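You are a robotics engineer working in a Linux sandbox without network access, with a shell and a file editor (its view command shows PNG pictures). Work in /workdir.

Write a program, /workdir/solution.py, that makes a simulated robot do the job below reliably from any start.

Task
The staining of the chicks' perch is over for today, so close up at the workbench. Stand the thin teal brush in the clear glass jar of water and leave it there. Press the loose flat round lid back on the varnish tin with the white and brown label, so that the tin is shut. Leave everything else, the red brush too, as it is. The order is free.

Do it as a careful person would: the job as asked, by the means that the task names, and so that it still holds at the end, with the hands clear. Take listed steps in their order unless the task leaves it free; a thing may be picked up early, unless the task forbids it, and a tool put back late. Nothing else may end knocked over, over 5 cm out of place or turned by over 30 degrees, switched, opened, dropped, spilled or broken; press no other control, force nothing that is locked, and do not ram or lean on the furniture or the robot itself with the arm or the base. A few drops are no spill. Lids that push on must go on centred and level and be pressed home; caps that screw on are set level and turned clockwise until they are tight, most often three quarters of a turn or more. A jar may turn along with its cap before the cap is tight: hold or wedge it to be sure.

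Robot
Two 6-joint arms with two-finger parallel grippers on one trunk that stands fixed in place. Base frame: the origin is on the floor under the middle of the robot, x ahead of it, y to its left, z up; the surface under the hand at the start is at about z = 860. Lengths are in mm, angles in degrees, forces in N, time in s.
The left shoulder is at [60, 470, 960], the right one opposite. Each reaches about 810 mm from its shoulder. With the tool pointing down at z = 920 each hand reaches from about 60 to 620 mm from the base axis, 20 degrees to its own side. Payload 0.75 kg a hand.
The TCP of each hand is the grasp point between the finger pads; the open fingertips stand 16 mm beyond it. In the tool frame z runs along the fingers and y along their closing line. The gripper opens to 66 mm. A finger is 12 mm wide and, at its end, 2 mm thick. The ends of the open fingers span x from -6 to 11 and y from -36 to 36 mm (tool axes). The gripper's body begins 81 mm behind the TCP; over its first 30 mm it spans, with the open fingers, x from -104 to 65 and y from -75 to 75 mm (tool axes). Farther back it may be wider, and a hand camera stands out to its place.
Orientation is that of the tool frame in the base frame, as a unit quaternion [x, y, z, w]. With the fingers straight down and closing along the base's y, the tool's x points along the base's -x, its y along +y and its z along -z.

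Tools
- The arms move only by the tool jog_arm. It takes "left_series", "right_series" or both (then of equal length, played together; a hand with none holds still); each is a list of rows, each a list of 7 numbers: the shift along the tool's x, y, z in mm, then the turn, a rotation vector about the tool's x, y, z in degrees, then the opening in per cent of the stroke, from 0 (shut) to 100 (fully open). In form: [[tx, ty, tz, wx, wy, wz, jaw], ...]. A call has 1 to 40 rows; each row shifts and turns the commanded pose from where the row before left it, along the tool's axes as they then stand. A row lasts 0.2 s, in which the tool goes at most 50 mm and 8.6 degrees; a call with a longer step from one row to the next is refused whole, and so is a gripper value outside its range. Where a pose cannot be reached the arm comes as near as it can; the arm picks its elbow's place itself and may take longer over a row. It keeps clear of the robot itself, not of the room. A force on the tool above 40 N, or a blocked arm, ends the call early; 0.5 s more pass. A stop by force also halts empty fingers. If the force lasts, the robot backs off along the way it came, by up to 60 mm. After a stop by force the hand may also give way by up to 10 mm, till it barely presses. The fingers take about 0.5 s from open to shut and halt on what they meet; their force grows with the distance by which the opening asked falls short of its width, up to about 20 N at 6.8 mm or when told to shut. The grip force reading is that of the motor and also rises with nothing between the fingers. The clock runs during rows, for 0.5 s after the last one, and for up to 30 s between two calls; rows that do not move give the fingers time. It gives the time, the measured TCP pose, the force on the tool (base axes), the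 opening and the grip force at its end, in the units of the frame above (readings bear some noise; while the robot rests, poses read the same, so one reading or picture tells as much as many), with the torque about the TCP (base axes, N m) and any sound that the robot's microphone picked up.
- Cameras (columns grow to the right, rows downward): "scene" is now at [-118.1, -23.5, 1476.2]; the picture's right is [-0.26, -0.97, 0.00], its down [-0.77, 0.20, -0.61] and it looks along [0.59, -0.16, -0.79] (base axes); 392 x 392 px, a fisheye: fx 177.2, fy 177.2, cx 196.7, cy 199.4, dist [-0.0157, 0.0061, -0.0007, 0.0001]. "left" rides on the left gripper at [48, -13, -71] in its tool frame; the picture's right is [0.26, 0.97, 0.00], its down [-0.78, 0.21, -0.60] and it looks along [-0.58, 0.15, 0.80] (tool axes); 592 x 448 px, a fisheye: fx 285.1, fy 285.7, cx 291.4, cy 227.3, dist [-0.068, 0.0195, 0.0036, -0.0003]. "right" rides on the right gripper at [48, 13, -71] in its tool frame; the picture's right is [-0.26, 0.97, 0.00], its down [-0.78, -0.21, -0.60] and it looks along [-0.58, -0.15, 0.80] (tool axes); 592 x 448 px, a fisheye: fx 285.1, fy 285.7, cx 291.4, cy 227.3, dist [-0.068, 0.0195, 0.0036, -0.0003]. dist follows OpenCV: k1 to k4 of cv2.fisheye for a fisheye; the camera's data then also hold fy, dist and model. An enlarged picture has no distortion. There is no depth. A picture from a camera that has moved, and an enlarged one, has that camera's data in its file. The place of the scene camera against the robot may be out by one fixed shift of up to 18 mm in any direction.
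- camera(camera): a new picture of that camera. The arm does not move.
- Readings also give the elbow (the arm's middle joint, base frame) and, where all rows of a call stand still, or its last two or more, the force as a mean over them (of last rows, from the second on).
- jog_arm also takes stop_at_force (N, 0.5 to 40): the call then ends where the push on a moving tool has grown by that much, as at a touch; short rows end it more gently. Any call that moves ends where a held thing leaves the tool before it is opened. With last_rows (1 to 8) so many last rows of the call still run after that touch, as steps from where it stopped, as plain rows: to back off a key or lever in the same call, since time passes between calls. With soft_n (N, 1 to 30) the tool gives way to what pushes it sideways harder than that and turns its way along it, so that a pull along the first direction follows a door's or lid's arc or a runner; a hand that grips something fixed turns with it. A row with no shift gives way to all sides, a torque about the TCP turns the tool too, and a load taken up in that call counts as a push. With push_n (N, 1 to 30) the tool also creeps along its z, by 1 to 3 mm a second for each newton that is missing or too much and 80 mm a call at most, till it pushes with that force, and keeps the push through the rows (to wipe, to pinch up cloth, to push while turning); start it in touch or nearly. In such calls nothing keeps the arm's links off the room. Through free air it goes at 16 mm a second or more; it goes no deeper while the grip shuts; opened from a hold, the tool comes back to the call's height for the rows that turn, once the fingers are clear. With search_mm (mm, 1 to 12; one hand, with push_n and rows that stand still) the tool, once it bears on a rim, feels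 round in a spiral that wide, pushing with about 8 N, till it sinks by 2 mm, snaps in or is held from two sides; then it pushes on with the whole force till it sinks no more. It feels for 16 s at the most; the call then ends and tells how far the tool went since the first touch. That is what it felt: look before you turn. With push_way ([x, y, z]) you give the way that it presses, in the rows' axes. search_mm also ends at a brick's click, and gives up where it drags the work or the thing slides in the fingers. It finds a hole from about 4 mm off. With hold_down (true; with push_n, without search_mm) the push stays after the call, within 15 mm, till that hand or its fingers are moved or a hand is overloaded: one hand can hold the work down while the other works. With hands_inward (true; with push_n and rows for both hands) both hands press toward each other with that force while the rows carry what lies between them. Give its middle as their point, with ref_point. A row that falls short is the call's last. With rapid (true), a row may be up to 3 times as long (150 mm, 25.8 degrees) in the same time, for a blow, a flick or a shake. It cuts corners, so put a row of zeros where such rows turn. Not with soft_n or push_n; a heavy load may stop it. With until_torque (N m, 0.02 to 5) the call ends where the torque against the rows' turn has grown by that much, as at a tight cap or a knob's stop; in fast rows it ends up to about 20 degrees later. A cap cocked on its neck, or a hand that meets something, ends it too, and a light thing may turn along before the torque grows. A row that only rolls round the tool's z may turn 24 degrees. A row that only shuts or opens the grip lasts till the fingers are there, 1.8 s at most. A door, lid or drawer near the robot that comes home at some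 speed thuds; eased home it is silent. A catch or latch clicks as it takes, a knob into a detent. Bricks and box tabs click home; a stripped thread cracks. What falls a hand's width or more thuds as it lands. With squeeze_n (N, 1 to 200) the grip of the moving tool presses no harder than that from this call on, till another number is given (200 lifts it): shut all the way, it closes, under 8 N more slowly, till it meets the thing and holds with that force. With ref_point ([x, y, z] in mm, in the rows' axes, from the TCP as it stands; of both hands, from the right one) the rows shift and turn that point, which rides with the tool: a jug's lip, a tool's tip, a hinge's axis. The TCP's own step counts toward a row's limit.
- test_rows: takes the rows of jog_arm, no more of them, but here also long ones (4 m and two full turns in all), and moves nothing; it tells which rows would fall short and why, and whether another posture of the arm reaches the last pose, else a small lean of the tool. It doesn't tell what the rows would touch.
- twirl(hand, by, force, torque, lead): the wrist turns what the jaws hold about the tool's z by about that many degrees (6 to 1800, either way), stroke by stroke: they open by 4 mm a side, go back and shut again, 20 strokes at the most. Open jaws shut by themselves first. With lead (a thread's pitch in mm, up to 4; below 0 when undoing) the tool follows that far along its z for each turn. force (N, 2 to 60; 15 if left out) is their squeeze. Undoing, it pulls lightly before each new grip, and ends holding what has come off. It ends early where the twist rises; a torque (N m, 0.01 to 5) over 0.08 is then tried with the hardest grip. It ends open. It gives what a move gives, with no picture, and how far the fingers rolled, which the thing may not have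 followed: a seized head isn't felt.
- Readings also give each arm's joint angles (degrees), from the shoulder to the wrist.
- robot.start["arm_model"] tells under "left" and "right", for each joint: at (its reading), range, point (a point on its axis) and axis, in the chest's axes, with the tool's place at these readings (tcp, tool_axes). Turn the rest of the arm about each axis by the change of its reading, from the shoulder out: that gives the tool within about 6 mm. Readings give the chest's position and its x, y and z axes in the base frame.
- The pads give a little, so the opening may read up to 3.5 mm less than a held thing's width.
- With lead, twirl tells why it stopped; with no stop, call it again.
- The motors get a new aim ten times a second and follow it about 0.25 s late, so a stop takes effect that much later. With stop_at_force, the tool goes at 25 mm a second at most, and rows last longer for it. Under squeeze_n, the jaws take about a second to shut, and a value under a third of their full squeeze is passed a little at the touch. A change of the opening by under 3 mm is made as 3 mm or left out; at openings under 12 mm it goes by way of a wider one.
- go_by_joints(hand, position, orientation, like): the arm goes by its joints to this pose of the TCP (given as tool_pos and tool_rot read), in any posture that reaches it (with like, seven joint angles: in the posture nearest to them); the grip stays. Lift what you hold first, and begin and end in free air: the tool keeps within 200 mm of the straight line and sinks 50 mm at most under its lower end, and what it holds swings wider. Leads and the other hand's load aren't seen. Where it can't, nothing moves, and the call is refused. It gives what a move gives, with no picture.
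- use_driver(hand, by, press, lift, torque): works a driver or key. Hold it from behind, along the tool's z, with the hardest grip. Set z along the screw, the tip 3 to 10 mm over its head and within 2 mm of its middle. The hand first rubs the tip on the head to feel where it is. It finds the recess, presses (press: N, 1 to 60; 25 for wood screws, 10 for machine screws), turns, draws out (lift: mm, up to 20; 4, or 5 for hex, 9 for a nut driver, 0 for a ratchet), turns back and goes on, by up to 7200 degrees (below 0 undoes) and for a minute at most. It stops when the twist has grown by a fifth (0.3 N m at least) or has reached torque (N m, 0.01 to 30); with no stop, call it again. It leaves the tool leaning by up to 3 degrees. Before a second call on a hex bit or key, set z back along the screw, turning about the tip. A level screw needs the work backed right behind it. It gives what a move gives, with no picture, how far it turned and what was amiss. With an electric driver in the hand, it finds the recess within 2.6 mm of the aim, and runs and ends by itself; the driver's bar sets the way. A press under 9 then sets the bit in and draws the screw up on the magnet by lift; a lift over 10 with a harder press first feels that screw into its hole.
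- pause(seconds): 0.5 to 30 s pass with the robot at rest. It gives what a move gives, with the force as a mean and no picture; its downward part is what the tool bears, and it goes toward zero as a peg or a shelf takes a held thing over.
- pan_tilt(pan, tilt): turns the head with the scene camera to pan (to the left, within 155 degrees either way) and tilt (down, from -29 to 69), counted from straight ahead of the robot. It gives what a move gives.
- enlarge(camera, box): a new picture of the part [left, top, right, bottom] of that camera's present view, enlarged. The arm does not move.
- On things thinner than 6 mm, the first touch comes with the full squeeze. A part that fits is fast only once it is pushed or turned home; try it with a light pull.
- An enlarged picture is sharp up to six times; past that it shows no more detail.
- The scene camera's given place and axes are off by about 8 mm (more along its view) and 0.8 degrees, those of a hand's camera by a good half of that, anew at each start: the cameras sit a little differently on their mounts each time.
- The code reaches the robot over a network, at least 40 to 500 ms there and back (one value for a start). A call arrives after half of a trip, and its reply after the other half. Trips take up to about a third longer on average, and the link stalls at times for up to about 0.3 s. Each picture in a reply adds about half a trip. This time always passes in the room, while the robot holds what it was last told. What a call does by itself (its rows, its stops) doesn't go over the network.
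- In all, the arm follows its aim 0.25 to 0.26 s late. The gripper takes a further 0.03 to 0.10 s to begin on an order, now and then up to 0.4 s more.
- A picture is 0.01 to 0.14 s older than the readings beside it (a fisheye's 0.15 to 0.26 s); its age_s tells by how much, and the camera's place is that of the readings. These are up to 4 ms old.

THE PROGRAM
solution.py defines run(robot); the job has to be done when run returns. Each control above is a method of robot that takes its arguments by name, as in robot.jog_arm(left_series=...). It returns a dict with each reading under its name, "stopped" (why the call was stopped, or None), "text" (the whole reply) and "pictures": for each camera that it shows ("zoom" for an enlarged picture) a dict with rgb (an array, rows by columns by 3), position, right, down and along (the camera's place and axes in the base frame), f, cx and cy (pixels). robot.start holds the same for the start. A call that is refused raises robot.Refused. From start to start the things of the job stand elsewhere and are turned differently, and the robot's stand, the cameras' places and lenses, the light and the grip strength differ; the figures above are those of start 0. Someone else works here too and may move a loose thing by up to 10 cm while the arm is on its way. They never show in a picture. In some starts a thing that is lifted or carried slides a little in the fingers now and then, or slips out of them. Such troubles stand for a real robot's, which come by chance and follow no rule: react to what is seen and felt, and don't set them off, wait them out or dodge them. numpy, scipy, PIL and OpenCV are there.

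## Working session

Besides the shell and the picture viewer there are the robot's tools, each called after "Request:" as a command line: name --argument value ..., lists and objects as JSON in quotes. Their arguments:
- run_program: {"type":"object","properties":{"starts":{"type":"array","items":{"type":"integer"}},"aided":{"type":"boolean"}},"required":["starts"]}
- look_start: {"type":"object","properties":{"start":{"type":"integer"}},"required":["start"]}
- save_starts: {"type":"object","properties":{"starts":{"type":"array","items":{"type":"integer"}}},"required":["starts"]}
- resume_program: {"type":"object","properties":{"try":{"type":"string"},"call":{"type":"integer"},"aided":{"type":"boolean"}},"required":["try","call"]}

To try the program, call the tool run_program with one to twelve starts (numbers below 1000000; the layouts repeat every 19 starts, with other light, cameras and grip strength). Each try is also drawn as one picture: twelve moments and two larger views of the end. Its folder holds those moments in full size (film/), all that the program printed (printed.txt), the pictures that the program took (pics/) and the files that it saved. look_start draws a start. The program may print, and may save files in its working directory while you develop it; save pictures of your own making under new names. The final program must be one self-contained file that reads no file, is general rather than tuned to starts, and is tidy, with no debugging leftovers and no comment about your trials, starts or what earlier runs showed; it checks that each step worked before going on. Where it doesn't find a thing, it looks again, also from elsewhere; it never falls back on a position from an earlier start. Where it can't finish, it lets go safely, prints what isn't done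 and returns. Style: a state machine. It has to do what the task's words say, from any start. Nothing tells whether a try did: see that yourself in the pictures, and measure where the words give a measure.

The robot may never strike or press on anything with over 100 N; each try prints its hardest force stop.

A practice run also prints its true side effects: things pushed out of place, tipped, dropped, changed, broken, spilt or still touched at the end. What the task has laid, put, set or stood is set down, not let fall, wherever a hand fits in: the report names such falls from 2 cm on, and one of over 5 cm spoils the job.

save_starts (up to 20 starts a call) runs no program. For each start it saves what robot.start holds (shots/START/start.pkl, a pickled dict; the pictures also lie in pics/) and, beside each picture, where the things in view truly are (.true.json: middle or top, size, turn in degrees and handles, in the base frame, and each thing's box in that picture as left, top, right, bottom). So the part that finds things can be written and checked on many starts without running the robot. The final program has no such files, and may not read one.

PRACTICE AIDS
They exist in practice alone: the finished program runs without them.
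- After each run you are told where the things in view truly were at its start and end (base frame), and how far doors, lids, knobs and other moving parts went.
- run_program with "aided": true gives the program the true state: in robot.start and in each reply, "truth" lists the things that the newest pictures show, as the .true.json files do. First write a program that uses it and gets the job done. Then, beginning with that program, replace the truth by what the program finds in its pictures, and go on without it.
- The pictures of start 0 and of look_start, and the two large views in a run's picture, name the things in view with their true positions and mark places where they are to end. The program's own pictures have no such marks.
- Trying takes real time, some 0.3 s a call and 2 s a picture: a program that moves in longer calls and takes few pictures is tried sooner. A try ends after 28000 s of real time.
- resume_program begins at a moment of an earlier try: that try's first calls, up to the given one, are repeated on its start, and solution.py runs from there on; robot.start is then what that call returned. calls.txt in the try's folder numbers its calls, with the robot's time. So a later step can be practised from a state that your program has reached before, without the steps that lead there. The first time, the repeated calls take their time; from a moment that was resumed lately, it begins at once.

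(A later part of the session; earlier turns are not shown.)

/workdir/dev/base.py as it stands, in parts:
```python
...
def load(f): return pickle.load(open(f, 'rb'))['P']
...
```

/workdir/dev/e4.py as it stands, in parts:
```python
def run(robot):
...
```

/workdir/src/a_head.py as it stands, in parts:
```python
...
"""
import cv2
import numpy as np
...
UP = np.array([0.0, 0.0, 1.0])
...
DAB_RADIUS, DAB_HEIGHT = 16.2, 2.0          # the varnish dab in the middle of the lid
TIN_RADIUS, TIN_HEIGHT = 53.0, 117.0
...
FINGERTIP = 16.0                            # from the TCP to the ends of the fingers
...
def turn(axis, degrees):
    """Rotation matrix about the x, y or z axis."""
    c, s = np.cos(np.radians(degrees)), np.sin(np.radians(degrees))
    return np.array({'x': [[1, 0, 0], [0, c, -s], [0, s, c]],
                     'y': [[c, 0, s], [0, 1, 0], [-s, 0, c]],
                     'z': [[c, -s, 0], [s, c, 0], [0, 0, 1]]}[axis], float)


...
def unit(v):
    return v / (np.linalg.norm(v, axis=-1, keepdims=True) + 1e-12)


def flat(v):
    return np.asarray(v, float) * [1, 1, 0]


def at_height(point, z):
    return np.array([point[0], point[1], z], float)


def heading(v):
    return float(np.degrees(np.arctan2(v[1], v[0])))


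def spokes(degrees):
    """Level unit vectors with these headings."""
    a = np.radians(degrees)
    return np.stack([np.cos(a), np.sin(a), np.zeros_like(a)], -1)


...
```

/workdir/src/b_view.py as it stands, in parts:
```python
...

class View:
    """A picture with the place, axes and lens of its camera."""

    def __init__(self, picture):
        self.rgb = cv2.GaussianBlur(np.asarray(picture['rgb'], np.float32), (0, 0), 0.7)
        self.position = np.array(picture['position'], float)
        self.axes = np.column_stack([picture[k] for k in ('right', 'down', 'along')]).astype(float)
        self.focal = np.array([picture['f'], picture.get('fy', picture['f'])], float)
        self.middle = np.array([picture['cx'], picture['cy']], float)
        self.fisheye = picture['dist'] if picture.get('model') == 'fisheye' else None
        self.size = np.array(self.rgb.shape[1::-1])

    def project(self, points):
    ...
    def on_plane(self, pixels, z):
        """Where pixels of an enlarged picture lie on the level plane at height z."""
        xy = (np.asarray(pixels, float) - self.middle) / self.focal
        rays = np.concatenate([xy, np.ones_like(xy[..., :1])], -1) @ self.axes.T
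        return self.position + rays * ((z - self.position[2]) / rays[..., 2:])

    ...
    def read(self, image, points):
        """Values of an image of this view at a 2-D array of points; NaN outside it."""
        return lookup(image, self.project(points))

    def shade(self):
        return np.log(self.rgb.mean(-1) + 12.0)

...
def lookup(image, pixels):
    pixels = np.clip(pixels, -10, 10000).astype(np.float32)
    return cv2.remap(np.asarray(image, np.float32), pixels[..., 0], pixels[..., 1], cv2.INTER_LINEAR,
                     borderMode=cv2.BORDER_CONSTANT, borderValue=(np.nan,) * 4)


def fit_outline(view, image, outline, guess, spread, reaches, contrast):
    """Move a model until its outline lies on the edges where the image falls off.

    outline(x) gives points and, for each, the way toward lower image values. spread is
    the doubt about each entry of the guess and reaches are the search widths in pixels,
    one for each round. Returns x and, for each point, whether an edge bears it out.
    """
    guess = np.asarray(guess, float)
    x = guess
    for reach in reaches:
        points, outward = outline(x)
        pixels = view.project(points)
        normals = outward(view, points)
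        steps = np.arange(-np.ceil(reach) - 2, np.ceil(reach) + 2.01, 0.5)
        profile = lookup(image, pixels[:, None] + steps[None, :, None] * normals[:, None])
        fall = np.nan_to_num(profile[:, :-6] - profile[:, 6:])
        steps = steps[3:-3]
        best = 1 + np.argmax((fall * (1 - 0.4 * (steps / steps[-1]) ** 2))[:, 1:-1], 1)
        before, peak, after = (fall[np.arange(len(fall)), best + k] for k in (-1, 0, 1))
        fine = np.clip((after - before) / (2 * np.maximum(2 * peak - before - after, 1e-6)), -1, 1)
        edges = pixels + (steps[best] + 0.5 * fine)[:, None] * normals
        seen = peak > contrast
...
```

View /workdir/v/a.png

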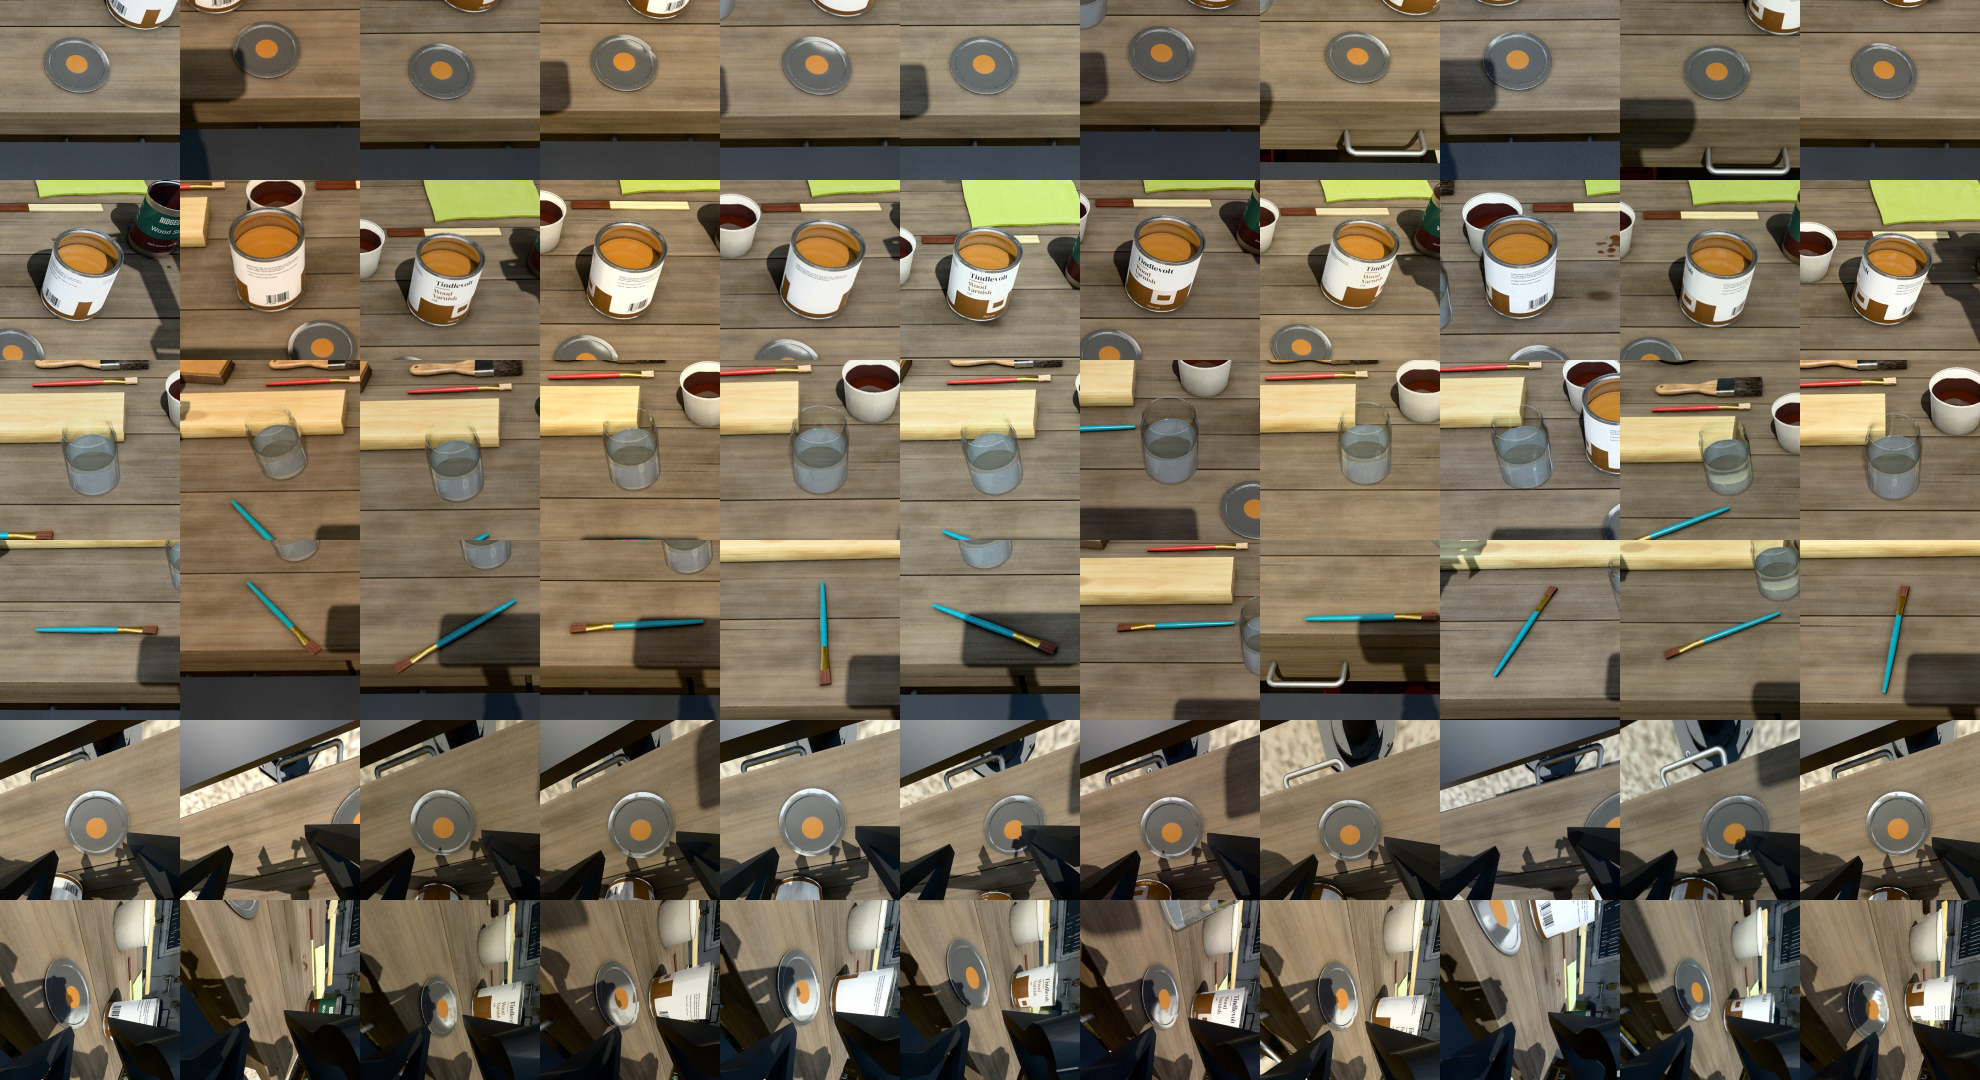

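```bash
cd /workdir; python3 - <<'E'
s=open('src/b_view.py').read()
s=s.replace('''    outline(x) gives points and, for each, the way toward lower image values. spread is
    the doubt about each entry of the guess and reaches are the search widths in pixels,
    one for each round. Returns x and, for each point, whether an edge bears it out.
''','''    outline(x) gives points, the outline's direction at each and the way toward lower image
    values. spread is the doubt about each entry of the guess and reaches are the search widths
    in pixels, one for each round. Returns x and, for each point, whether an edge bears it out.
''')
s=s.replace('''        points, outward = outline(x)
        pixels = view.project(points)
        normals = outward(view, points)
''','''        points, along, outward = outline(x)
        pixels = view.project(points)
        normals = unit(view.project(points + 0.1 * along) - pixels)[:, ::-1] * [1, -1]
        normals *= np.sign(np.sum(normals * (view.project(points + 0.1 * outward) - pixels), 1))[:, None]
''')
open('src/b_view.py','w').write(s)
E
cat > src/c_find.py <<'E'
# ---------------------------------------------------------------- finding things

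def circle(centre, radius, degrees, tilt=(0.0, 0.0)):
    """Outline of a circle whose inside is high in the image."""
    lean = turn('x', tilt[0]) @ turn('y', tilt[1])
    outward = spokes(degrees) @ lean.T
    return centre + radius * outward, spokes(degrees + 90) @ lean.T, outward


def segment(start, end, outward, count):
    start, end = np.asarray(start, float), np.asarray(end, float)
    points = start + np.outer((np.arange(count) + 0.5) / count, end - start)
    return points, np.tile(unit(end - start), (count, 1)), np.tile(np.asarray(outward, float), (count, 1))


def joined(parts):
    return tuple(np.concatenate(arrays) for arrays in zip(*parts))


def blobs(mask, least):
    """Pixel lists of the connected parts of a mask, the largest first."""
    count, labels, stats, _ = cv2.connectedComponentsWithStats(mask.astype(np.uint8))
    areas = stats[:, cv2.CC_STAT_AREA]
    large = [k for k in np.argsort(-areas) if k and areas[k] >= least]
    return [np.argwhere(labels == k)[:, ::-1] for k in large[:12]]


def find_mount_error(view, pose, width):
    """Shift of a hand camera against its nominal place, in tool axes, from the open fingertips."""
    position, axes = pose
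    parts = []
    for side in (-1, 1):
        y = side * width / 2
        parts += [segment([5, y, 16], [-5, y, 16], [0, 0, -1], 12),
                  segment([5, y + side * 1.4, 16], [10.2, y + side * 7.8, -4], [-1, 0, 0], 16),
                  segment([-5, y, 16], [-10.4, y, -4], [1, 0, 0], 16)]
    points, along, outward = (part @ axes.T for part in joined(parts))

    def outline(shift):
        return position + points - axes @ shift, along, outward

    shade = view.shade()
    trials = np.stack(np.meshgrid(*[np.arange(-12.0, 12.1, 1.0)] * 2, np.arange(-12.0, 12.1, 2.0)), -1)
    trials = trials.reshape(-1, 3) @ view.axes.T
    pixels = view.project(position + points)
    normals = unit(view.project(position + points + along) - pixels)[:, ::-1] * [1, -1]
    normals *= np.sign(np.sum(normals * (view.project(position + points + outward) - pixels), 1))[:, None]
    moved = view.project(position + points - trials[:, None])
    step = np.nan_to_num(lookup(shade, moved - 4 * normals) - lookup(shade, moved + 4 * normals))
    guess = trials[np.argmax(np.clip(step, -0.1, 0.3).mean(1))] @ axes
    shift, held = fit_outline(view, shade, outline, guess, 10.0, (6, 3), 0.1)
    return shift if held.mean() > 0.55 else None


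def fit_dab(view, guess, tilt=(0.0, 0.0), lean=2.0):
    """Middle and tilt of the lid's dab from its outline, or None if there is no such dab."""
    degrees = np.arange(0.0, 360.0, 6.0)
    reach = 0.3 * DAB_RADIUS * view.focal[0] / np.linalg.norm(guess - view.position)
    warmth = view.warmth()
    x, held = fit_outline(view, warmth, lambda y: circle(y[:3], DAB_RADIUS, degrees, y[3:]), [*guess, *tilt],
                          np.array([30, 30, 30, lean, lean]), (reach, reach / 2, 3), 0.2)
    metal = np.stack([circle(x[:3], radius, degrees, x[3:])[0] for radius in (24, 30, 36)])
    around = view.read(warmth, metal)
    inside = view.read(warmth, circle(x[:3], 11, degrees, x[3:])[0][None])
    if held.mean() < 0.45 or np.mean(around < 0.35) < 0.6 or np.mean(inside > 0.4) < 0.5:
        return None
    return x[:3], x[3:]


def find_dabs(view, z):
    """Middles of round orange dabs on bare metal that lie at about the height z."""
    found = []
    red, green = view.rgb[..., 0], view.rgb[..., 1]
    orange = (view.warmth() > 0.7) & (red > 1.2 * green) & (red < 2.0 * green)
    for blob in blobs(cv2.morphologyEx(orange.astype(np.uint8), cv2.MORPH_OPEN, np.ones((5, 5))), 60):
        points = view.on_plane(blob, z)
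        (x, y), radius = cv2.minEnclosingCircle(points[:, :2].astype(np.float32))
        if 0.7 < radius / DAB_RADIUS < 1.5:
            dab = fit_dab(view, np.array([x, y, z]))
            if dab is not None:
                found.append(dab)
    return found


E
cat > dev/lib.py <<'E'
import glob,pickle,sys
src=''.join(open(f).read() for f in sorted(glob.glob('/workdir/src/*.py')))
open('/tmp/sol.py','w').write(src)
sys.path.insert(0,'/tmp')
from sol import *
np.set_printoptions(precision=1,suppress=True,linewidth=220)
def get(run,pat):
    f=glob.glob(f'/workdir/runs/{run}/p*_{pat}.pkl')
    if not f: return None
    d=pickle.load(open(f[0],'rb')); d['v']=View(d['P']); d['T']={t['name']:t for t in d['truth'] or []}
    return d
def pose(d,h): return np.array(d['last'][h+'_tool_pos']),Rotation.from_quat(d['last'][h+'_tool_rot']).as_matrix()
RUNS=['007_start0']+[f'012_start{k}' for k in list(range(1,11))+[15,17]]
E
cat > t1.py <<'E'
import sys; sys.path.insert(0,'dev')
from lib import *
for r in RUNS:
    o=r
    for h,pats in(('left',('left_brz','left_jarz')),('right',('right_tinz','right_lidz'))):
        for pat in pats:
            d=get(r,pat)
            if d: 
                p=pose(d,h); m=find_mount_error(d['v'],p,d['last'][h+'_width'])
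                o+=f' {None if m is None else m+(d["v"].position-p[0])@p[1]}'
    print(o)
    for pat in('scene_lid','right_lidz','right_pinchz'):
        d=get(r,pat)
        if not d: continue
        v=d['v']; t=np.array(d['T']['lid']['centre'])
        if pat[0]=='r' and m is not None: v.position+=pose(d,'right')[1]@m
        for c,tl in find_dabs(v,862):
            f=fit_dab(v,c,lean=20)
            print('     ',pat,c-t,tl,'free',f and (f[0]-t,f[1]),'plane',v.on_plane(v.project(c),862)-t)
E
python3 t1.py
```

```text
007_start0 [ 45.2 -16.3 -69.6] [ 43.7  12.7 -69.3] [ 43.7  12.9 -69.2]
      scene_lid [-1.3  5.8 -3.7] [-0.1 -0. ] free (array([-1.1,  5.7, -4. ]), array([-0.2, -0. ])) plane [-3.7  6.6  0. ]
      right_lidz [ 5.7  7.9 -0. ] [ 0.5 -1.4] free (array([ 5.7,  7.9, -0.2]), array([ 0.8, -1.8])) plane [5.7 7.9 0. ]
      right_pinchz [-9.5 13.1 -3.1] [0.9 0.2] free (array([-9.5, 13.1, -3. ]), array([1. , 0.3])) plane [-12.9  13.9   0. ]
012_start1 [ 50.6 -13.3 -72.9] None [ 36.2  14.4 -67.3] [ 36.3  14.6 -67.1]Traceback (most recent call last):
  File "/workdir/t1.py", line 15, in <module>
    v=d['v']; t=np.array(d['T']['lid']['centre'])
                         ~~~~~~^^^^^^^
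KeyError: 'lid'
```

```bash
cd /workdir; cat >> dev/lib.py <<'E'
import json
def truth(run):
    s=int(run.split('start')[1])%19; T={}
    for c in ('scene','left','right'):
        for t in json.load(open(f'/workdir/shots/{s}/pics/000_{c}.true.json'))['things']: T[t['name']]=t
    return T
E
sed -i "s/d\['T'\]\['lid'\]/truth(r)['lid']/" t1.py; time python3 t1.py | sed 's/array//g'
```

```text
007_start0 [ 45.2 -16.3 -69.6] [ 43.7  12.7 -69.3] [ 43.7  12.9 -69.2]
      scene_lid [-1.3  5.8 -3.7] [-0.1 -0. ] free (([-1.1,  5.7, -4. ]), ([-0.2, -0. ])) plane [-3.7  6.6  0. ]
      right_lidz [ 5.7  7.9 -0. ] [ 0.5 -1.4] free (([ 5.7,  7.9, -0.2]), ([ 0.8, -1.8])) plane [5.7 7.9 0. ]
      right_pinchz [-9.5 13.1 -3.1] [0.9 0.2] free (([-9.5, 13.1, -3. ]), ([1. , 0.3])) plane [-12.9  13.9   0. ]
012_start1 [ 50.6 -13.3 -72.9] None [ 36.2  14.4 -67.3] [ 36.3  14.6 -67.1]
      scene_lid [19.2  3.   7. ] [-0.6 -0.7] free (([19.6,  3. ,  6.4]), ([-0.8, -1.1])) plane [24.1  2.6  0. ]
      right_pinchz [289.9 -66.3  17.5] [0. 1.] free (([264. , -68.5,  23.3]), ([-4.4,  1.8])) plane [367.  -58.8   0. ]
      right_pinchz [ -30.9 -241.5   58.2] [-16.2  24.5] free None plane [  97.7 -359.3    0. ]
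012_start2 [ 44.5 -13.  -71.1] [ 44.3 -13.2 -71.3] [ 41.6  16.6 -71.5] [ 41.7  16.5 -71.7]
      scene_lid [-6.2 -1.  -8.7] [-0.3  0.4] free (([-6.2, -1. , -8.7]), ([-0.5,  0.6])) plane [-11.7   1.    0. ]
      right_lidz [ 1.7 -2.  -0.5] [0.3 0.3] free (([ 1.7, -2. , -0.3]), ([0.5, 0.6])) plane [ 1.5 -2.   0. ]
      right_pinchz [  6.2 -10.3  -3.3] [-0.9  1. ] free (([  6.2, -10.3,  -3.2]), ([-1. ,  1.1])) plane [ 2.3 -8.8  0. ]
012_start3 None [ 45.9  -9.6 -70.4] [ 44.    5.7 -67.5] [ 44.1   5.8 -67.4]
      scene_lid [ 8.1  2.5 -6.1] [ 0.7 -0.6] free (([ 8.5,  2.4, -6.7]), ([ 0.8, -0.8])) plane [4.  3.3 0. ]
      right_lidz [ 5.2  6.1 -1.7] [ 0.1 -1.4] free (([ 5.2,  6.1, -1.8]), ([ 0.3, -1.6])) plane [4.6 6.1 0. ]
      right_pinchz [-6.8  9.2 -1.5] [-2.9 -0.2] free (([-6.7,  9.2, -1.5]), ([-2.9, -0.2])) plane [-8.7  9.7  0. ]
012_start4 [ 45.9 -12.3 -79.8] [ 46.  -12.4 -79.8] [ 37.6   7.8 -62.7] [ 37.7   7.8 -62.6]
      scene_lid [-14.5 -14.9  20.2] [-0.5 -0.7] free (([-14.7, -14.8,  20.5]), ([-0.7, -0.8])) plane [ -1.4 -20.2   0. ]
      right_lidz [ 5.8 -2.  -1. ] [-1.7 -0.2] free (([ 5.8, -2. , -1. ]), ([-2. , -0.4])) plane [ 5.5 -1.9  0. ]
      right_pinchz [0.6 8.4 5.3] [ 4.  -1.1] free (([0.6, 8.4, 5.3]), ([ 4. , -1.2])) plane [7.9 6.9 0. ]
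012_start5 None [ 47.  -18.3 -72.5] [ 38.3  15.8 -73.6] [ 38.6  15.8 -73.6]
      scene_lid [-6.9  4.9  8.8] [-0.1 -0.1] free (([-7.1,  4.9,  8.9]), ([-0. , -0.1])) plane [-1.3  3.6  0. ]
      right_lidz [-0.2  5.   0.2] [0.8 0.1] free (([-0.3,  5. ,  0.4]), ([1.4, 0.4])) plane [-0.1  5.   0. ]
      right_pinchz [-6.7 -2.2 -7.1] [-0.6  1.1] free (([-6.8, -2.2, -7. ]), ([-0.6,  1.2])) plane [-15.5  -1.8   0. ]
      right_pinchz [ 220.  -135.3    5.3] [-19.7  -0.1] free None plane [ 237.1 -141.5    0. ]
012_start6 [ 36.1 -12.9 -64. ] [ 36.4 -12.6 -64.2] [ 45.3  12.2 -71.4] [ 45.4  12.1 -71.4]
      scene_lid [16.7  2.7  0.7] [ 0.1 -0.2] free (([16.9,  2.7,  0.4]), ([ 0.2, -0.4])) plane [17.2  2.7  0. ]
      right_lidz [ 6.1 -2.8 -1.1] [-0.4 -0.2] free (([ 6.1, -2.7, -1.1]), ([-0.8, -0.3])) plane [ 5.7 -2.6  0. ]
      right_lidz [ 225.4 -188.8  -81.6] [-11.6  12.5] free (([ 221.6, -186.2,  -78.5]), ([-13.8,  14.5])) plane [ 132.4 -121.8    0. ]
      right_pinchz [3.7 1.1 4.4] [ 1.4 -1.2] free (([3.7, 1.1, 4.4]), ([ 1.5, -1.2])) plane [ 9.5 -0.6  0. ]
012_start7 [ 44.8 -11.7 -70.9] [ 44.7 -11.7 -71. ] [ 47.   15.1 -69.6] [ 47.   15.4 -69.7]
      scene_lid [ 13.6 -21.3   8.4] [-0.4 -0.7] free (([ 14. , -21.4,   8. ]), ([-0.6, -0.9])) plane [ 20.  -23.5   0. ]
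      right_lidz [ 7.8 -2.5 -0.4] [-1.4 -1.1] free (([ 7.9, -2.5, -0.6]), ([-1.7, -1.4])) plane [ 7.6 -2.4  0. ]
      right_pinchz [0.6 9.1 6.9] [ 2.7 -1.4] free (([0.6, 9.1, 6.9]), ([ 2.7, -1.5])) plane [9.5 6.7 0. ]
012_start8 None [ 43.1 -13.4 -75. ] None [ 40.8  11.3 -72.3]
      scene_lid [-0.5 17.3 10.7] [ 0.1 -0.6] free (([-0.2, 17.3, 10.2]), ([-0. , -0.9])) plane [ 6.5 16.9  0. ]
      right_pinchz [  13.6 -190.2   30.6] [-13.2  14.9] free (([ -33.1, -168.8,   54.5]), ([-18.6,  14.5])) plane [  80.4 -227.6    0. ]
012_start9 [ 39.7 -10.2 -67.6] [ 39.7 -10.2 -67.8] [ 42.1  13.4 -69.3] None
      scene_lid [ -4.9 -13.2  -2.1] [-0.  -0.1] free (([ -4.4, -13.3,  -2.8]), ([-0. , -0.2])) plane [ -6.4 -13.    0. ]
      right_lidz [-8.6  0.2  2.3] [1.9 1.8] free (([-8.7,  0.2,  2.5]), ([2.1, 2.1])) plane [-7.7  0.4  0. ]
      right_pinchz [ -0.9 -11.9  -9. ] [-1.3  1.3] free (([ -0.8, -11.9,  -9. ]), ([-1.4,  1.4])) plane [-12.   -9.7   0. ]
012_start10 None [ 47.7 -13.5 -72.9] [ 47.4   9.7 -66.3] [ 47.4   9.7 -66.3]
      scene_lid [-14.9  -1.    5.3] [-0.4 -0.4] free (([-14.7,  -1.1,   5.1]), ([-0.5, -0.5])) plane [-11.5  -2.7   0. ]
      right_lidz [ 3.3  8.  -0.6] [ 1.6 -1.1] free (([ 3.4,  8. , -0.8]), ([ 1.9, -1.6])) plane [3.1 8.  0. ]
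      right_pinchz [-11.1  -0.4 -12. ] [1.1 3.2] free (([-11.1,  -0.4, -11.9]), ([1.1, 3.3])) plane [-23.4   4.4   0. ]
012_start15 [ 51.  -14.  -77.2]
      scene_lid [18.6  1.3 -7.6] [-0.3  0. ] free (([18.9,  1.2, -8. ]), ([-0.5,  0. ])) plane [12.9  3.   0. ]
012_start17 [ 50.9 -14.8 -68.8]
      scene_lid [21.4 -9.9  5.8] [-0.3 -1. ] free (([ 21.9, -10.2,   5. ]), ([-0.5, -1.1])) plane [ 25.4 -11.8   0. ]
real	0m10.673s
user	0m9.857s
sys	0m0.931s
```

```bash
cd /workdir; cat > t1.py <<'E'
import sys; sys.path.insert(0,'dev')
from lib import *
ims=[]
for r in RUNS[:11:3]:
    d=get(r,'scene_tin'); v=d['v']; t=np.array(truth(r)['wood varnish tin']['centre'])
    dl=get(r,'scene_lid'); off=find_dabs(dl['v'],862)[0][0]-truth(r)['lid']['centre']
    deg=np.arange(0,360,6.)
    x,held=fit_outline(v,v.warmth(),lambda y:circle(y,45.5,deg),at_height(t,975)+off,np.array([30,30,.01]),(12,6,3),.2)
    a=heading(v.position-x)+np.arange(-100,100,.5); z=np.arange(10,-125,-.25)
    X=x+52*spokes(a)[None]+z[:,None,None]*UP
    im=np.nan_to_num(v.read(v.rgb,X)).astype(np.uint8)
    for k in range(0,540,20): cv2.line(im,(195,k),(205 if k%40 else 215,k),(255,0,0))
    e=get(r,'right_place')['P']['rgb'][:360,:400]
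    ims.append(np.vstack([im,e])); print(x-t-off,held.mean())
cv2.imwrite('v/a.png',np.hstack(ims)[:,:,::-1])
E
python3 t1.py
```

```text
[-2.3  0.6 57. ] 0.7333333333333333
[-3.  -1.1 57. ] 0.5
[-2.7 -0.1 57. ] 0.48333333333333334
[-3.5  0.3 57. ] 0.8166666666666667
```

View /workdir/v/a.png

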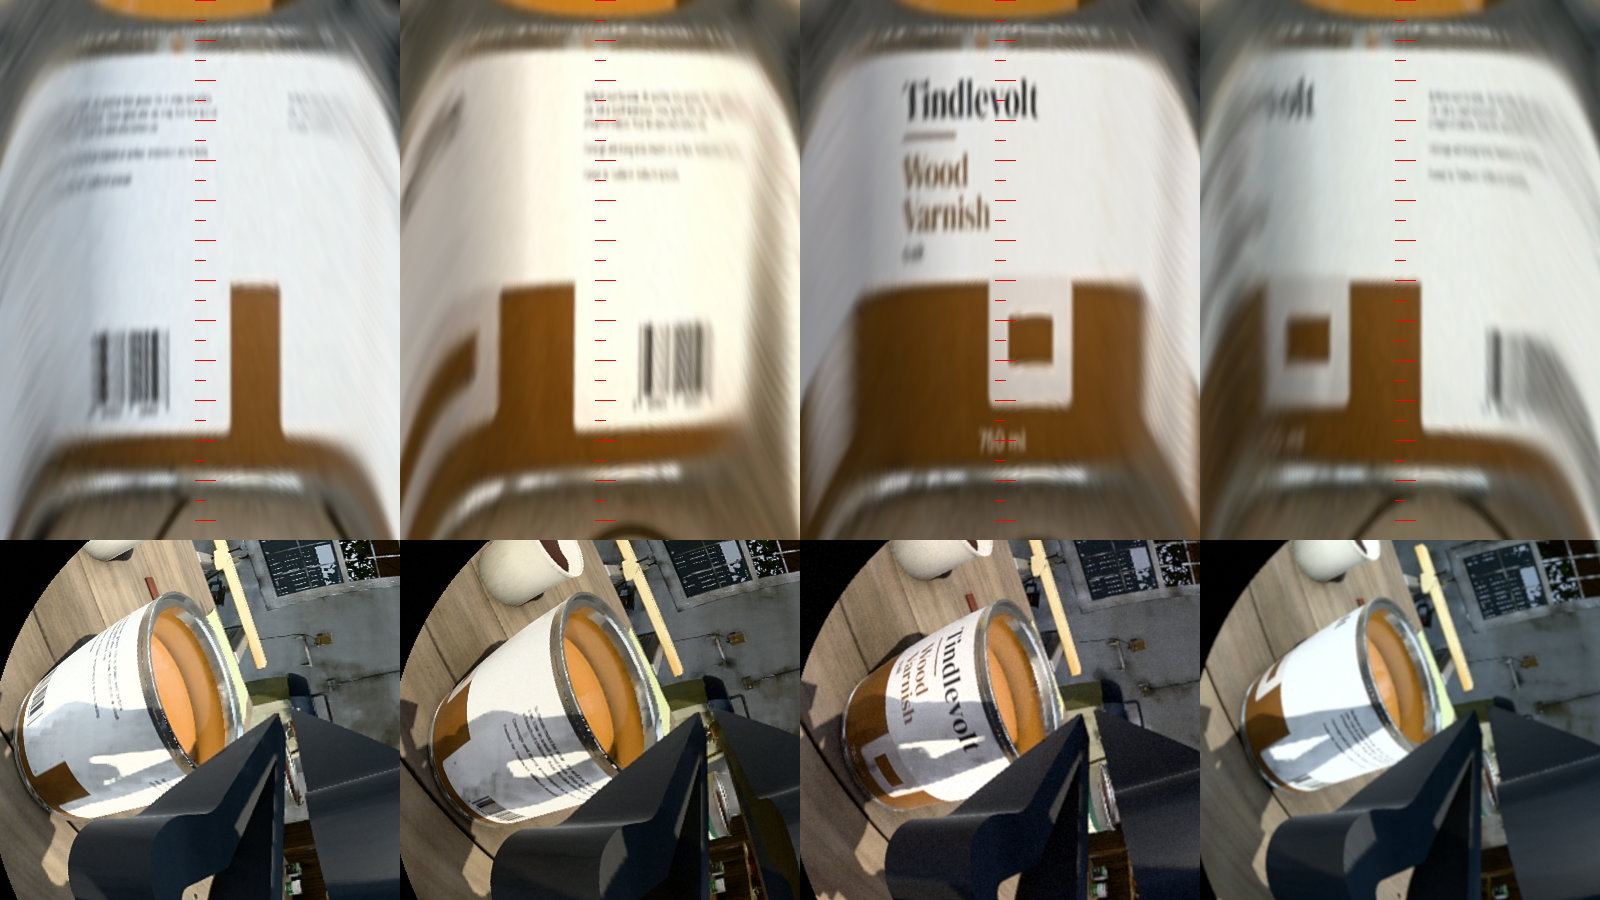

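```bash
cd /workdir; python3 - <<'E'
s=open('src/b_view.py').read()
a=s.index("    def shade(self):")
s=s[:a]+'''    def channel(self, weights):
        return np.log(self.rgb) @ np.asarray(weights, np.float32)


def lookup(image, pixels):
    pixels = np.clip(pixels, -10, 10000).astype(np.float32)
    return cv2.remap(np.asarray(image, np.float32), pixels[..., 0], pixels[..., 1], cv2.INTER_LINEAR,
                     borderMode=cv2.BORDER_CONSTANT, borderValue=(np.nan,) * 4)


def circle(centre, radius, degrees, channel, toward=None):
    """Outline of a level circle; the channel falls outward, or else toward the given way."""
    outward = spokes(degrees)
    falls = outward if toward is None else np.tile(toward, (len(degrees), 1))
    return Outline(centre + radius * outward, spokes(degrees + 90), falls, np.tile(channel, (len(degrees), 1)))


def segment(start, end, toward, count, channel):
    start, end = np.asarray(start, float), np.asarray(end, float)
    points = start + np.outer((np.arange(count) + 0.5) / count, end - start)
    return Outline(points, *(np.tile(np.asarray(v, float), (count, 1)) for v in (unit(end - start), toward, channel)))


def joined(outlines):
    return Outline(*(np.concatenate(arrays) for arrays in zip(*outlines)))


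def placed(outline, position, axes):
    return Outline(position + outline.points @ axes.T, outline.along @ axes.T, outline.falls @ axes.T, outline.channel)


def leaning(tilt):
    return turn('x', tilt[0]) @ turn('y', tilt[1])


def picture_normals(view, outline):
    pixels = view.project(outline.points)
    normals = unit(view.project(outline.points + 0.1 * outline.along) - pixels)[:, ::-1] * [1, -1]
    way = view.project(outline.points + 0.1 * outline.falls) - pixels
    return pixels, normals * np.sign(np.sum(normals * way, 1))[:, None]


def fit_outline(view, model, guess, spread, reaches, contrast):
    """Move a model until its outline lies on the picture's edges.

    model(x) gives the outline, spread is the doubt about each entry of the guess and
    reaches are the search widths in pixels, one for each round. Returns x and, for each
    point of the outline, whether an edge bears it out.
    """
    x = guess = np.asarray(guess, float)
    for reach in reaches:
        outline = model(x)
        pixels, normals = picture_normals(view, outline)
        steps = np.arange(-np.ceil(reach) - 2, np.ceil(reach) + 2.01, 0.5)
        colours = lookup(view.rgb, pixels[:, None] + steps[None, :, None] * normals[:, None])
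        colours = np.log(colours) if reach > 4 else colours / colours.mean(1, keepdims=True)
        profile = np.einsum('nsc,nc->ns', colours, outline.channel)
        fall = np.nan_to_num(profile[:, :-6] - profile[:, 6:])
        steps = steps[3:-3]
        best = 1 + np.argmax((fall * (1 - 0.4 * (steps / steps[-1]) ** 2))[:, 1:-1], 1)
        before, peak, after = (fall[np.arange(len(fall)), best + k] for k in (-1, 0, 1))
        fine = np.clip((after - before) / (2 * np.maximum(2 * peak - before - after, 1e-6)), -1, 1)
        edges = pixels + (steps[best] + 0.5 * fine)[:, None] * normals
        seen = peak > contrast

        def misses(y):
            return np.sum((view.project(model(y).points) - edges) * normals, 1)

        x = least_squares(lambda y: np.r_[misses(y)[seen], (y - guess) / spread], x,
                          loss='cauchy', f_scale=max(0.6, reach / 6), max_nfev=25).x
    return x, seen & (np.abs(misses(x)) < 1.5)


def best_shift(view, outline, shifts, gap, cap):
    """The shift that lays the outline on the most edges, judged gap pixels to either side."""
    normals = gap * picture_normals(view, outline)[1]
    pixels = view.project(outline.points + shifts[:, None])
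    colours = np.log(cv2.GaussianBlur(view.rgb, (0, 0), gap / 3))
    fall = np.einsum('snc,nc->sn', lookup(colours, pixels - normals) - lookup(colours, pixels + normals),
                     outline.channel)
    return shifts[np.argmax(np.clip(np.nan_to_num(fall), -cap / 3, cap).mean(1))]


def lattice(*ranges):
    """All points of a grid, given (start, stop, step) for each axis."""
    axes = [np.arange(start, stop + 1e-6, step) for start, stop, step in ranges]
    return np.stack(np.meshgrid(*axes, indexing='ij'), -1).reshape(-1, len(ranges))


'''
s=s.replace("(0, 0), 0.7)","(0, 0), 0.7) + 12.0")
s=s.replace("class View:",'''# Channels are weights on the logarithms of red, green and blue.
SHADE = (1 / 3, 1 / 3, 1 / 3)
WHITENESS = (0.0, 0.0, 1.0)
WARMTH = (1.0, 0.0, -1.0)                   # high on varnish, middling on wood, none on metal
COOLNESS = (-1.0, 0.0, 1.0)
TEAL = (-1.0, 0.5, 0.5)

Outline = namedtuple('Outline', 'points along falls channel')


class View:''')
open('src/b_view.py','w').write(s)
s=open('src/a_head.py').read()
s=s.replace("import cv2","from collections import namedtuple\n\nimport cv2")
open('src/a_head.py','w').write(s)
E
cat > src/c_find.py <<'E'
# ---------------------------------------------------------------- finding things

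def blobs(mask, least):
    """Pixel lists of the connected parts of a mask, the largest first."""
    _, labels, stats, _ = cv2.connectedComponentsWithStats(mask.astype(np.uint8))
    areas = stats[:, cv2.CC_STAT_AREA]
    large = [k for k in np.argsort(-areas) if k and areas[k] >= least]
    return [np.argwhere(labels == k)[:, ::-1] for k in large[:15]]


def find_mount_error(view, position, axes, width):
    """Shift of a hand camera against its given place, in tool axes, from the open fingertips."""
    parts = []
    for side in (-1, 1):
        y = side * width / 2
        parts += [segment([5, y, 0], [-5, y, 0], [0, 0, -1], 12, SHADE),
                  segment([5, y + side * 1.4, 0], [10.2, y + side * 7.8, -20], [-1, 0, 0], 16, SHADE),
                  segment([-5, y, 0], [-10.4, y, -20], [1, 0, 0], 16, SHADE)]
    tips = joined(parts)

    def model(shift):
        return placed(tips, position + axes @ (FINGERTIP - shift), axes)

    shifts = lattice((-15, 15, 1), (-15, 15, 1), (-15, 15, 2.5)) @ view.axes.T
    guess = -best_shift(view, model(np.zeros(3)), shifts, 4, 0.3) @ axes
    shift, held = fit_outline(view, model, guess, 10.0, (6, 3), 0.1)
    return shift if held.mean() > 0.6 and held.reshape(2, -1).mean(1).min() > 0.4 else None


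def fit_dab(view, guess, tilt=(0.0, 0.0)):
    """Middle and tilt of the lid's dab from its outline, or None if there is no such dab."""
    degrees = np.arange(0.0, 360.0, 6.0)

    def ring(x, radius=DAB_RADIUS):
        return placed(circle(np.zeros(3), radius, degrees, WARMTH), x[:3], leaning(x[3:]))

    reach = 0.3 * DAB_RADIUS * view.focal[0] / np.linalg.norm(guess - view.position)
    x, held = fit_outline(view, ring, [*guess, *tilt], np.array([30, 30, 30, 3, 3]), (reach, reach / 2, 3), 0.2)
    warmth = view.read(view.channel(WARMTH), np.stack([ring(x, radius).points for radius in (10, 24, 30, 36)]))
    if held.mean() < 0.5 or np.mean(warmth[0] > 0.4) < 0.5 or np.mean(warmth[1:] < 0.35) < 0.6:
        return None
    return (x[:3], x[3:]) if np.linalg.norm(x[3:] - tilt) < 12 else None


def find_dabs(view, z):
    """Round orange dabs on bare metal that lie about level at about the height z."""
    red, green = view.rgb[..., 0], view.rgb[..., 1]
    orange = (view.channel(WARMTH) > 0.7) & (red > 1.15 * green) & (red < 2.0 * green)
    found = []
    for blob in blobs(cv2.morphologyEx(orange.astype(np.uint8), cv2.MORPH_OPEN, np.ones((5, 5))), 60):
        (x, y), radius = cv2.minEnclosingCircle(view.on_plane(blob, z)[:, :2].astype(np.float32))
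        if 0.65 < radius / DAB_RADIUS < 1.5:
            found.append(fit_dab(view, np.array([x, y, z])))
    return [dab for dab in found if dab is not None]


SH = dict(rb=52.0, zl=-7.0, ri=45.5, zi=-5.0, zb=-112.0)
def tin_outline(view, top, opened):
    """The tin's edges as seen from this camera, about the middle of its rim."""
    toward = view.position - top
    facing = heading(toward)
    half = np.degrees(np.arccos(min(0.9, TIN_RADIUS / np.linalg.norm(flat(toward)))))
    front = facing + np.linspace(-0.9, 0.9, 30) * half
    parts = [circle(SH['zl'] * UP, SH['rb'], front, WHITENESS, UP)]
    for side in (-1, 1):
        out = spokes(facing + side * half)
        parts.append(segment(SH['rb'] * out - 12 * UP, SH['rb'] * out - 64 * UP, out, 15, WHITENESS))
    parts.append(circle(SH['zb'] * UP, SH['rb'], front[::2], WARMTH, -UP))
    if opened:
        parts.append(circle(SH['zi'] * UP, SH['ri'], facing + np.linspace(80, 280, 30), WARMTH))
    return joined(parts)


def fit_tin(view, guess, doubt, lean, opened):
    """Middle of the tin's rim and its tilt, or None if the tin is not within doubt of the guess."""
    pixel = np.linalg.norm(guess - view.position) / view.focal[0]
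    step = max(1.5, doubt / 12)
    shifts = lattice((-doubt, doubt, step), (-doubt, doubt, step), (-doubt, doubt, doubt / 4)) @ view.axes.T
    x = np.r_[guess, 0, 0]
    x[:3] += best_shift(view, placed(tin_outline(view, guess, opened), guess, np.eye(3)), shifts, 2.2 / pixel, 0.5)
    for reaches in ((3.5 / pixel, 2 / pixel), (3, 2)):
        outline = tin_outline(view, x[:3], opened)
        x, held = fit_outline(view, lambda y: placed(outline, y[:3], leaning(y[3:])), x,
                              np.array([20, 20, 20, lean, lean]), reaches, 0.12)
    return x, held


E
sed -i 's/^FINGERTIP = .*/FINGERTIP = np.array([3.5, 0.0, 16.0])      # the middle of the fingers'"'"' ends, in the tool frame/' src/a_head.py
cat > t1.py <<'E'
import sys; sys.path.insert(0,'dev')
from lib import *
import sol
D=[]
for r in RUNS:
    t=at_height(truth(r)['wood varnish tin']['centre'],977)
    dl=get(r,'scene_lid'); off=find_dabs(dl['v'],862)[0][0]-truth(r)['lid']['centre']
    D.append((r,get(r,'scene_tin')['v'],t+off,.05))
    d=get(r,'right_place')
    if d:
        m=None
        for pat in('right_tinz','right_lidz'):
            e=get(r,pat)
            if m is None: m=find_mount_error(e['v'],*pose(e,'right'),66)
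        d['v'].position+=pose(d,'right')[1]@m
        D.append((r,d['v'],t,3))
ims=[];E=[]
for r,v,t,lean in D:
    x,held=fit_tin(v,t,20,lean,True); print(r,lean,x[:3]-t,x[3:],[round(held[a:b].mean(),1) for a,b in((0,30),(30,45),(45,60),(60,75),(75,105))])
    o=placed(tin_outline(v,x[:3],True),x[:3],leaning(x[3:]))
    px,n=picture_normals(v,o); st=np.arange(-5,5.01,.25)
    c=lookup(v.rgb,px[:,None]+st[None,:,None]*n[:,None]); c=c/c.mean(1,keepdims=True); p=np.einsum('nsc,nc->ns',c,o.channel); f=np.nan_to_num(p[:,:-8]-p[:,8:])
    E.append((v,x,px+st[4:-4][f.argmax(1)][:,None]*n,n,f.max(1)>.12,lean))
    if len(ims)<8:
        im=cv2.resize((v.rgb-12).clip(0,255).astype(np.uint8)[40:310,(0 if lean>1 else 70):][:,:250],None,fx=1.8,fy=1.8,interpolation=cv2.INTER_CUBIC)
        for q,k in zip(px,held): cv2.circle(im,tuple(((q-[0 if lean>1 else 70,40]+.5)*1.8).astype(int)),1,(0,255,0) if k else (255,0,0),-1)
        ims.append(im)
cv2.imwrite('v/a.png',np.vstack([np.hstack(ims[0::2]),np.hstack(ims[1::2])])[:,:,::-1])
keys=['ri','zi','zb']
def res(p):
    sol.SH.update(zip(keys,p[:3])); out=[]
    for k,(v,x,e,n,s,lean) in enumerate(E):
        y=p[3+5*k:8+5*k]; o=placed(tin_outline(v,x[:3],True),y[:3],leaning(y[3:]))
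        out+=[np.sum((v.project(o.points)-e)*n,1)[s],y[3:]/max(lean,.5)]
    return np.concatenate(out)
s=least_squares(res,np.r_[[sol.SH[k] for k in keys],np.concatenate([e[1] for e in E])],loss='cauchy',f_scale=.6,max_nfev=15); print(s.x[:3])
E
time python3 t1.py | sed 's/np.float64//g'
```

```text
007_start0 0.05 [-14.1   6.3  16.4] [-0.  0.] [(1.0), (0.9), (1.0), (0.2), (1.0)]
007_start0 3 [ -3.1  16.  -10.7] [1.5 3.3] [(0.8), (0.9), (0.1), (0.3), (0.5)]
012_start1 0.05 [-14.2   1.6  15.2] [-0.8 -1.4] [(1.0), (0.9), (1.0), (1.0), (1.0)]
012_start1 3 [ 0.3 -4.   3.9] [-0.  -1.3] [(0.2), (0.0), (0.5), (0.4), (0.0)]
012_start2 0.05 [-11.2   6.8  14.2] [-0.9  0. ] [(1.0), (0.9), (0.9), (1.0), (1.0)]
012_start2 3 [16.6 -8.6 -7.9] [2.  3.2] [(0.7), (0.7), (0.3), (0.3), (0.3)]
012_start3 0.05 [-17.6   3.3  19.7] [ 0.7 -0.6] [(1.0), (1.0), (0.9), (0.2), (1.0)]
012_start3 3 [-4.3 12.7 -6.5] [-3.1  2.2] [(0.8), (0.7), (0.1), (0.3), (0.6)]
012_start4 0.05 [-16.6   8.2  19.7] [-0.5 -0. ] [(1.0), (1.0), (1.0), (0.1), (1.0)]
012_start4 3 [ 5.5 17.8  1.3] [4.9 1.9] [(0.4), (0.9), (0.1), (0.3), (0.6)]
012_start5 0.05 [-14.6   5.2  15.2] [-0.  0.] [(1.0), (1.0), (1.0), (0.1), (1.0)]
012_start5 3 [-7.2 -1.7 -3.4] [-1.3  0.3] [(0.9), (1.0), (0.9), (0.9), (0.2)]
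012_start6 0.05 [-16.7   4.5  18.4] [ 0. -0.] [(1.0), (1.0), (1.0), (0.1), (1.0)]
012_start6 3 [ 6.8  7.7 -0.9] [2.9 1.8] [(0.8), (0.9), (0.1), (0.3), (0.5)]
012_start7 0.05 [-19.1   7.   20. ] [-0.8 -0.5] [(1.0), (0.9), (0.9), (0.3), (1.0)]
012_start7 3 [-6.9 17.3  9.5] [ 1.9 -2.1] [(0.8), (1.0), (0.6), (0.9), (0.0)]
012_start8 0.05 [-14.4   1.7  16.1] [ 0.  -1.2] [(1.0), (0.9), (0.9), (1.0), (1.0)]
012_start8 3 [ -7.3 -12.4  -5.3] [2.1 0.1] [(0.5), (0.0), (1.0), (0.5), (0.1)]
012_start9 0.05 [-15.5   2.8  15.8] [-0.  0.] [(1.0), (1.0), (1.0), (0.1), (1.0)]
012_start9 3 [  0.1 -18.2  -2.2] [-1.   0.1] [(0.8), (0.9), (0.7), (0.9), (0.1)]
012_start10 0.05 [-16.8   6.6  18.3] [-0.7 -0. ] [(1.0), (0.9), (1.0), (0.3), (1.0)]
012_start10 3 [-14.6   3.2 -19.2] [0.3 0.5] [(0.1), (1.0), (0.7), (0.1), (0.7)]
012_start15 0.05 [-17.3   5.2  18.7] [-0. -0.] [(1.0), (1.0), (1.0), (0.1), (1.0)]
012_start17 0.05 [-19.4   7.1  20. ] [-0.7 -0. ] [(1.0), (1.0), (1.0), (0.1), (1.0)]
[  45.4   -5.7 -109.4]
real	0m18.392s
user	0m19.651s
sys	0m0.856s
```

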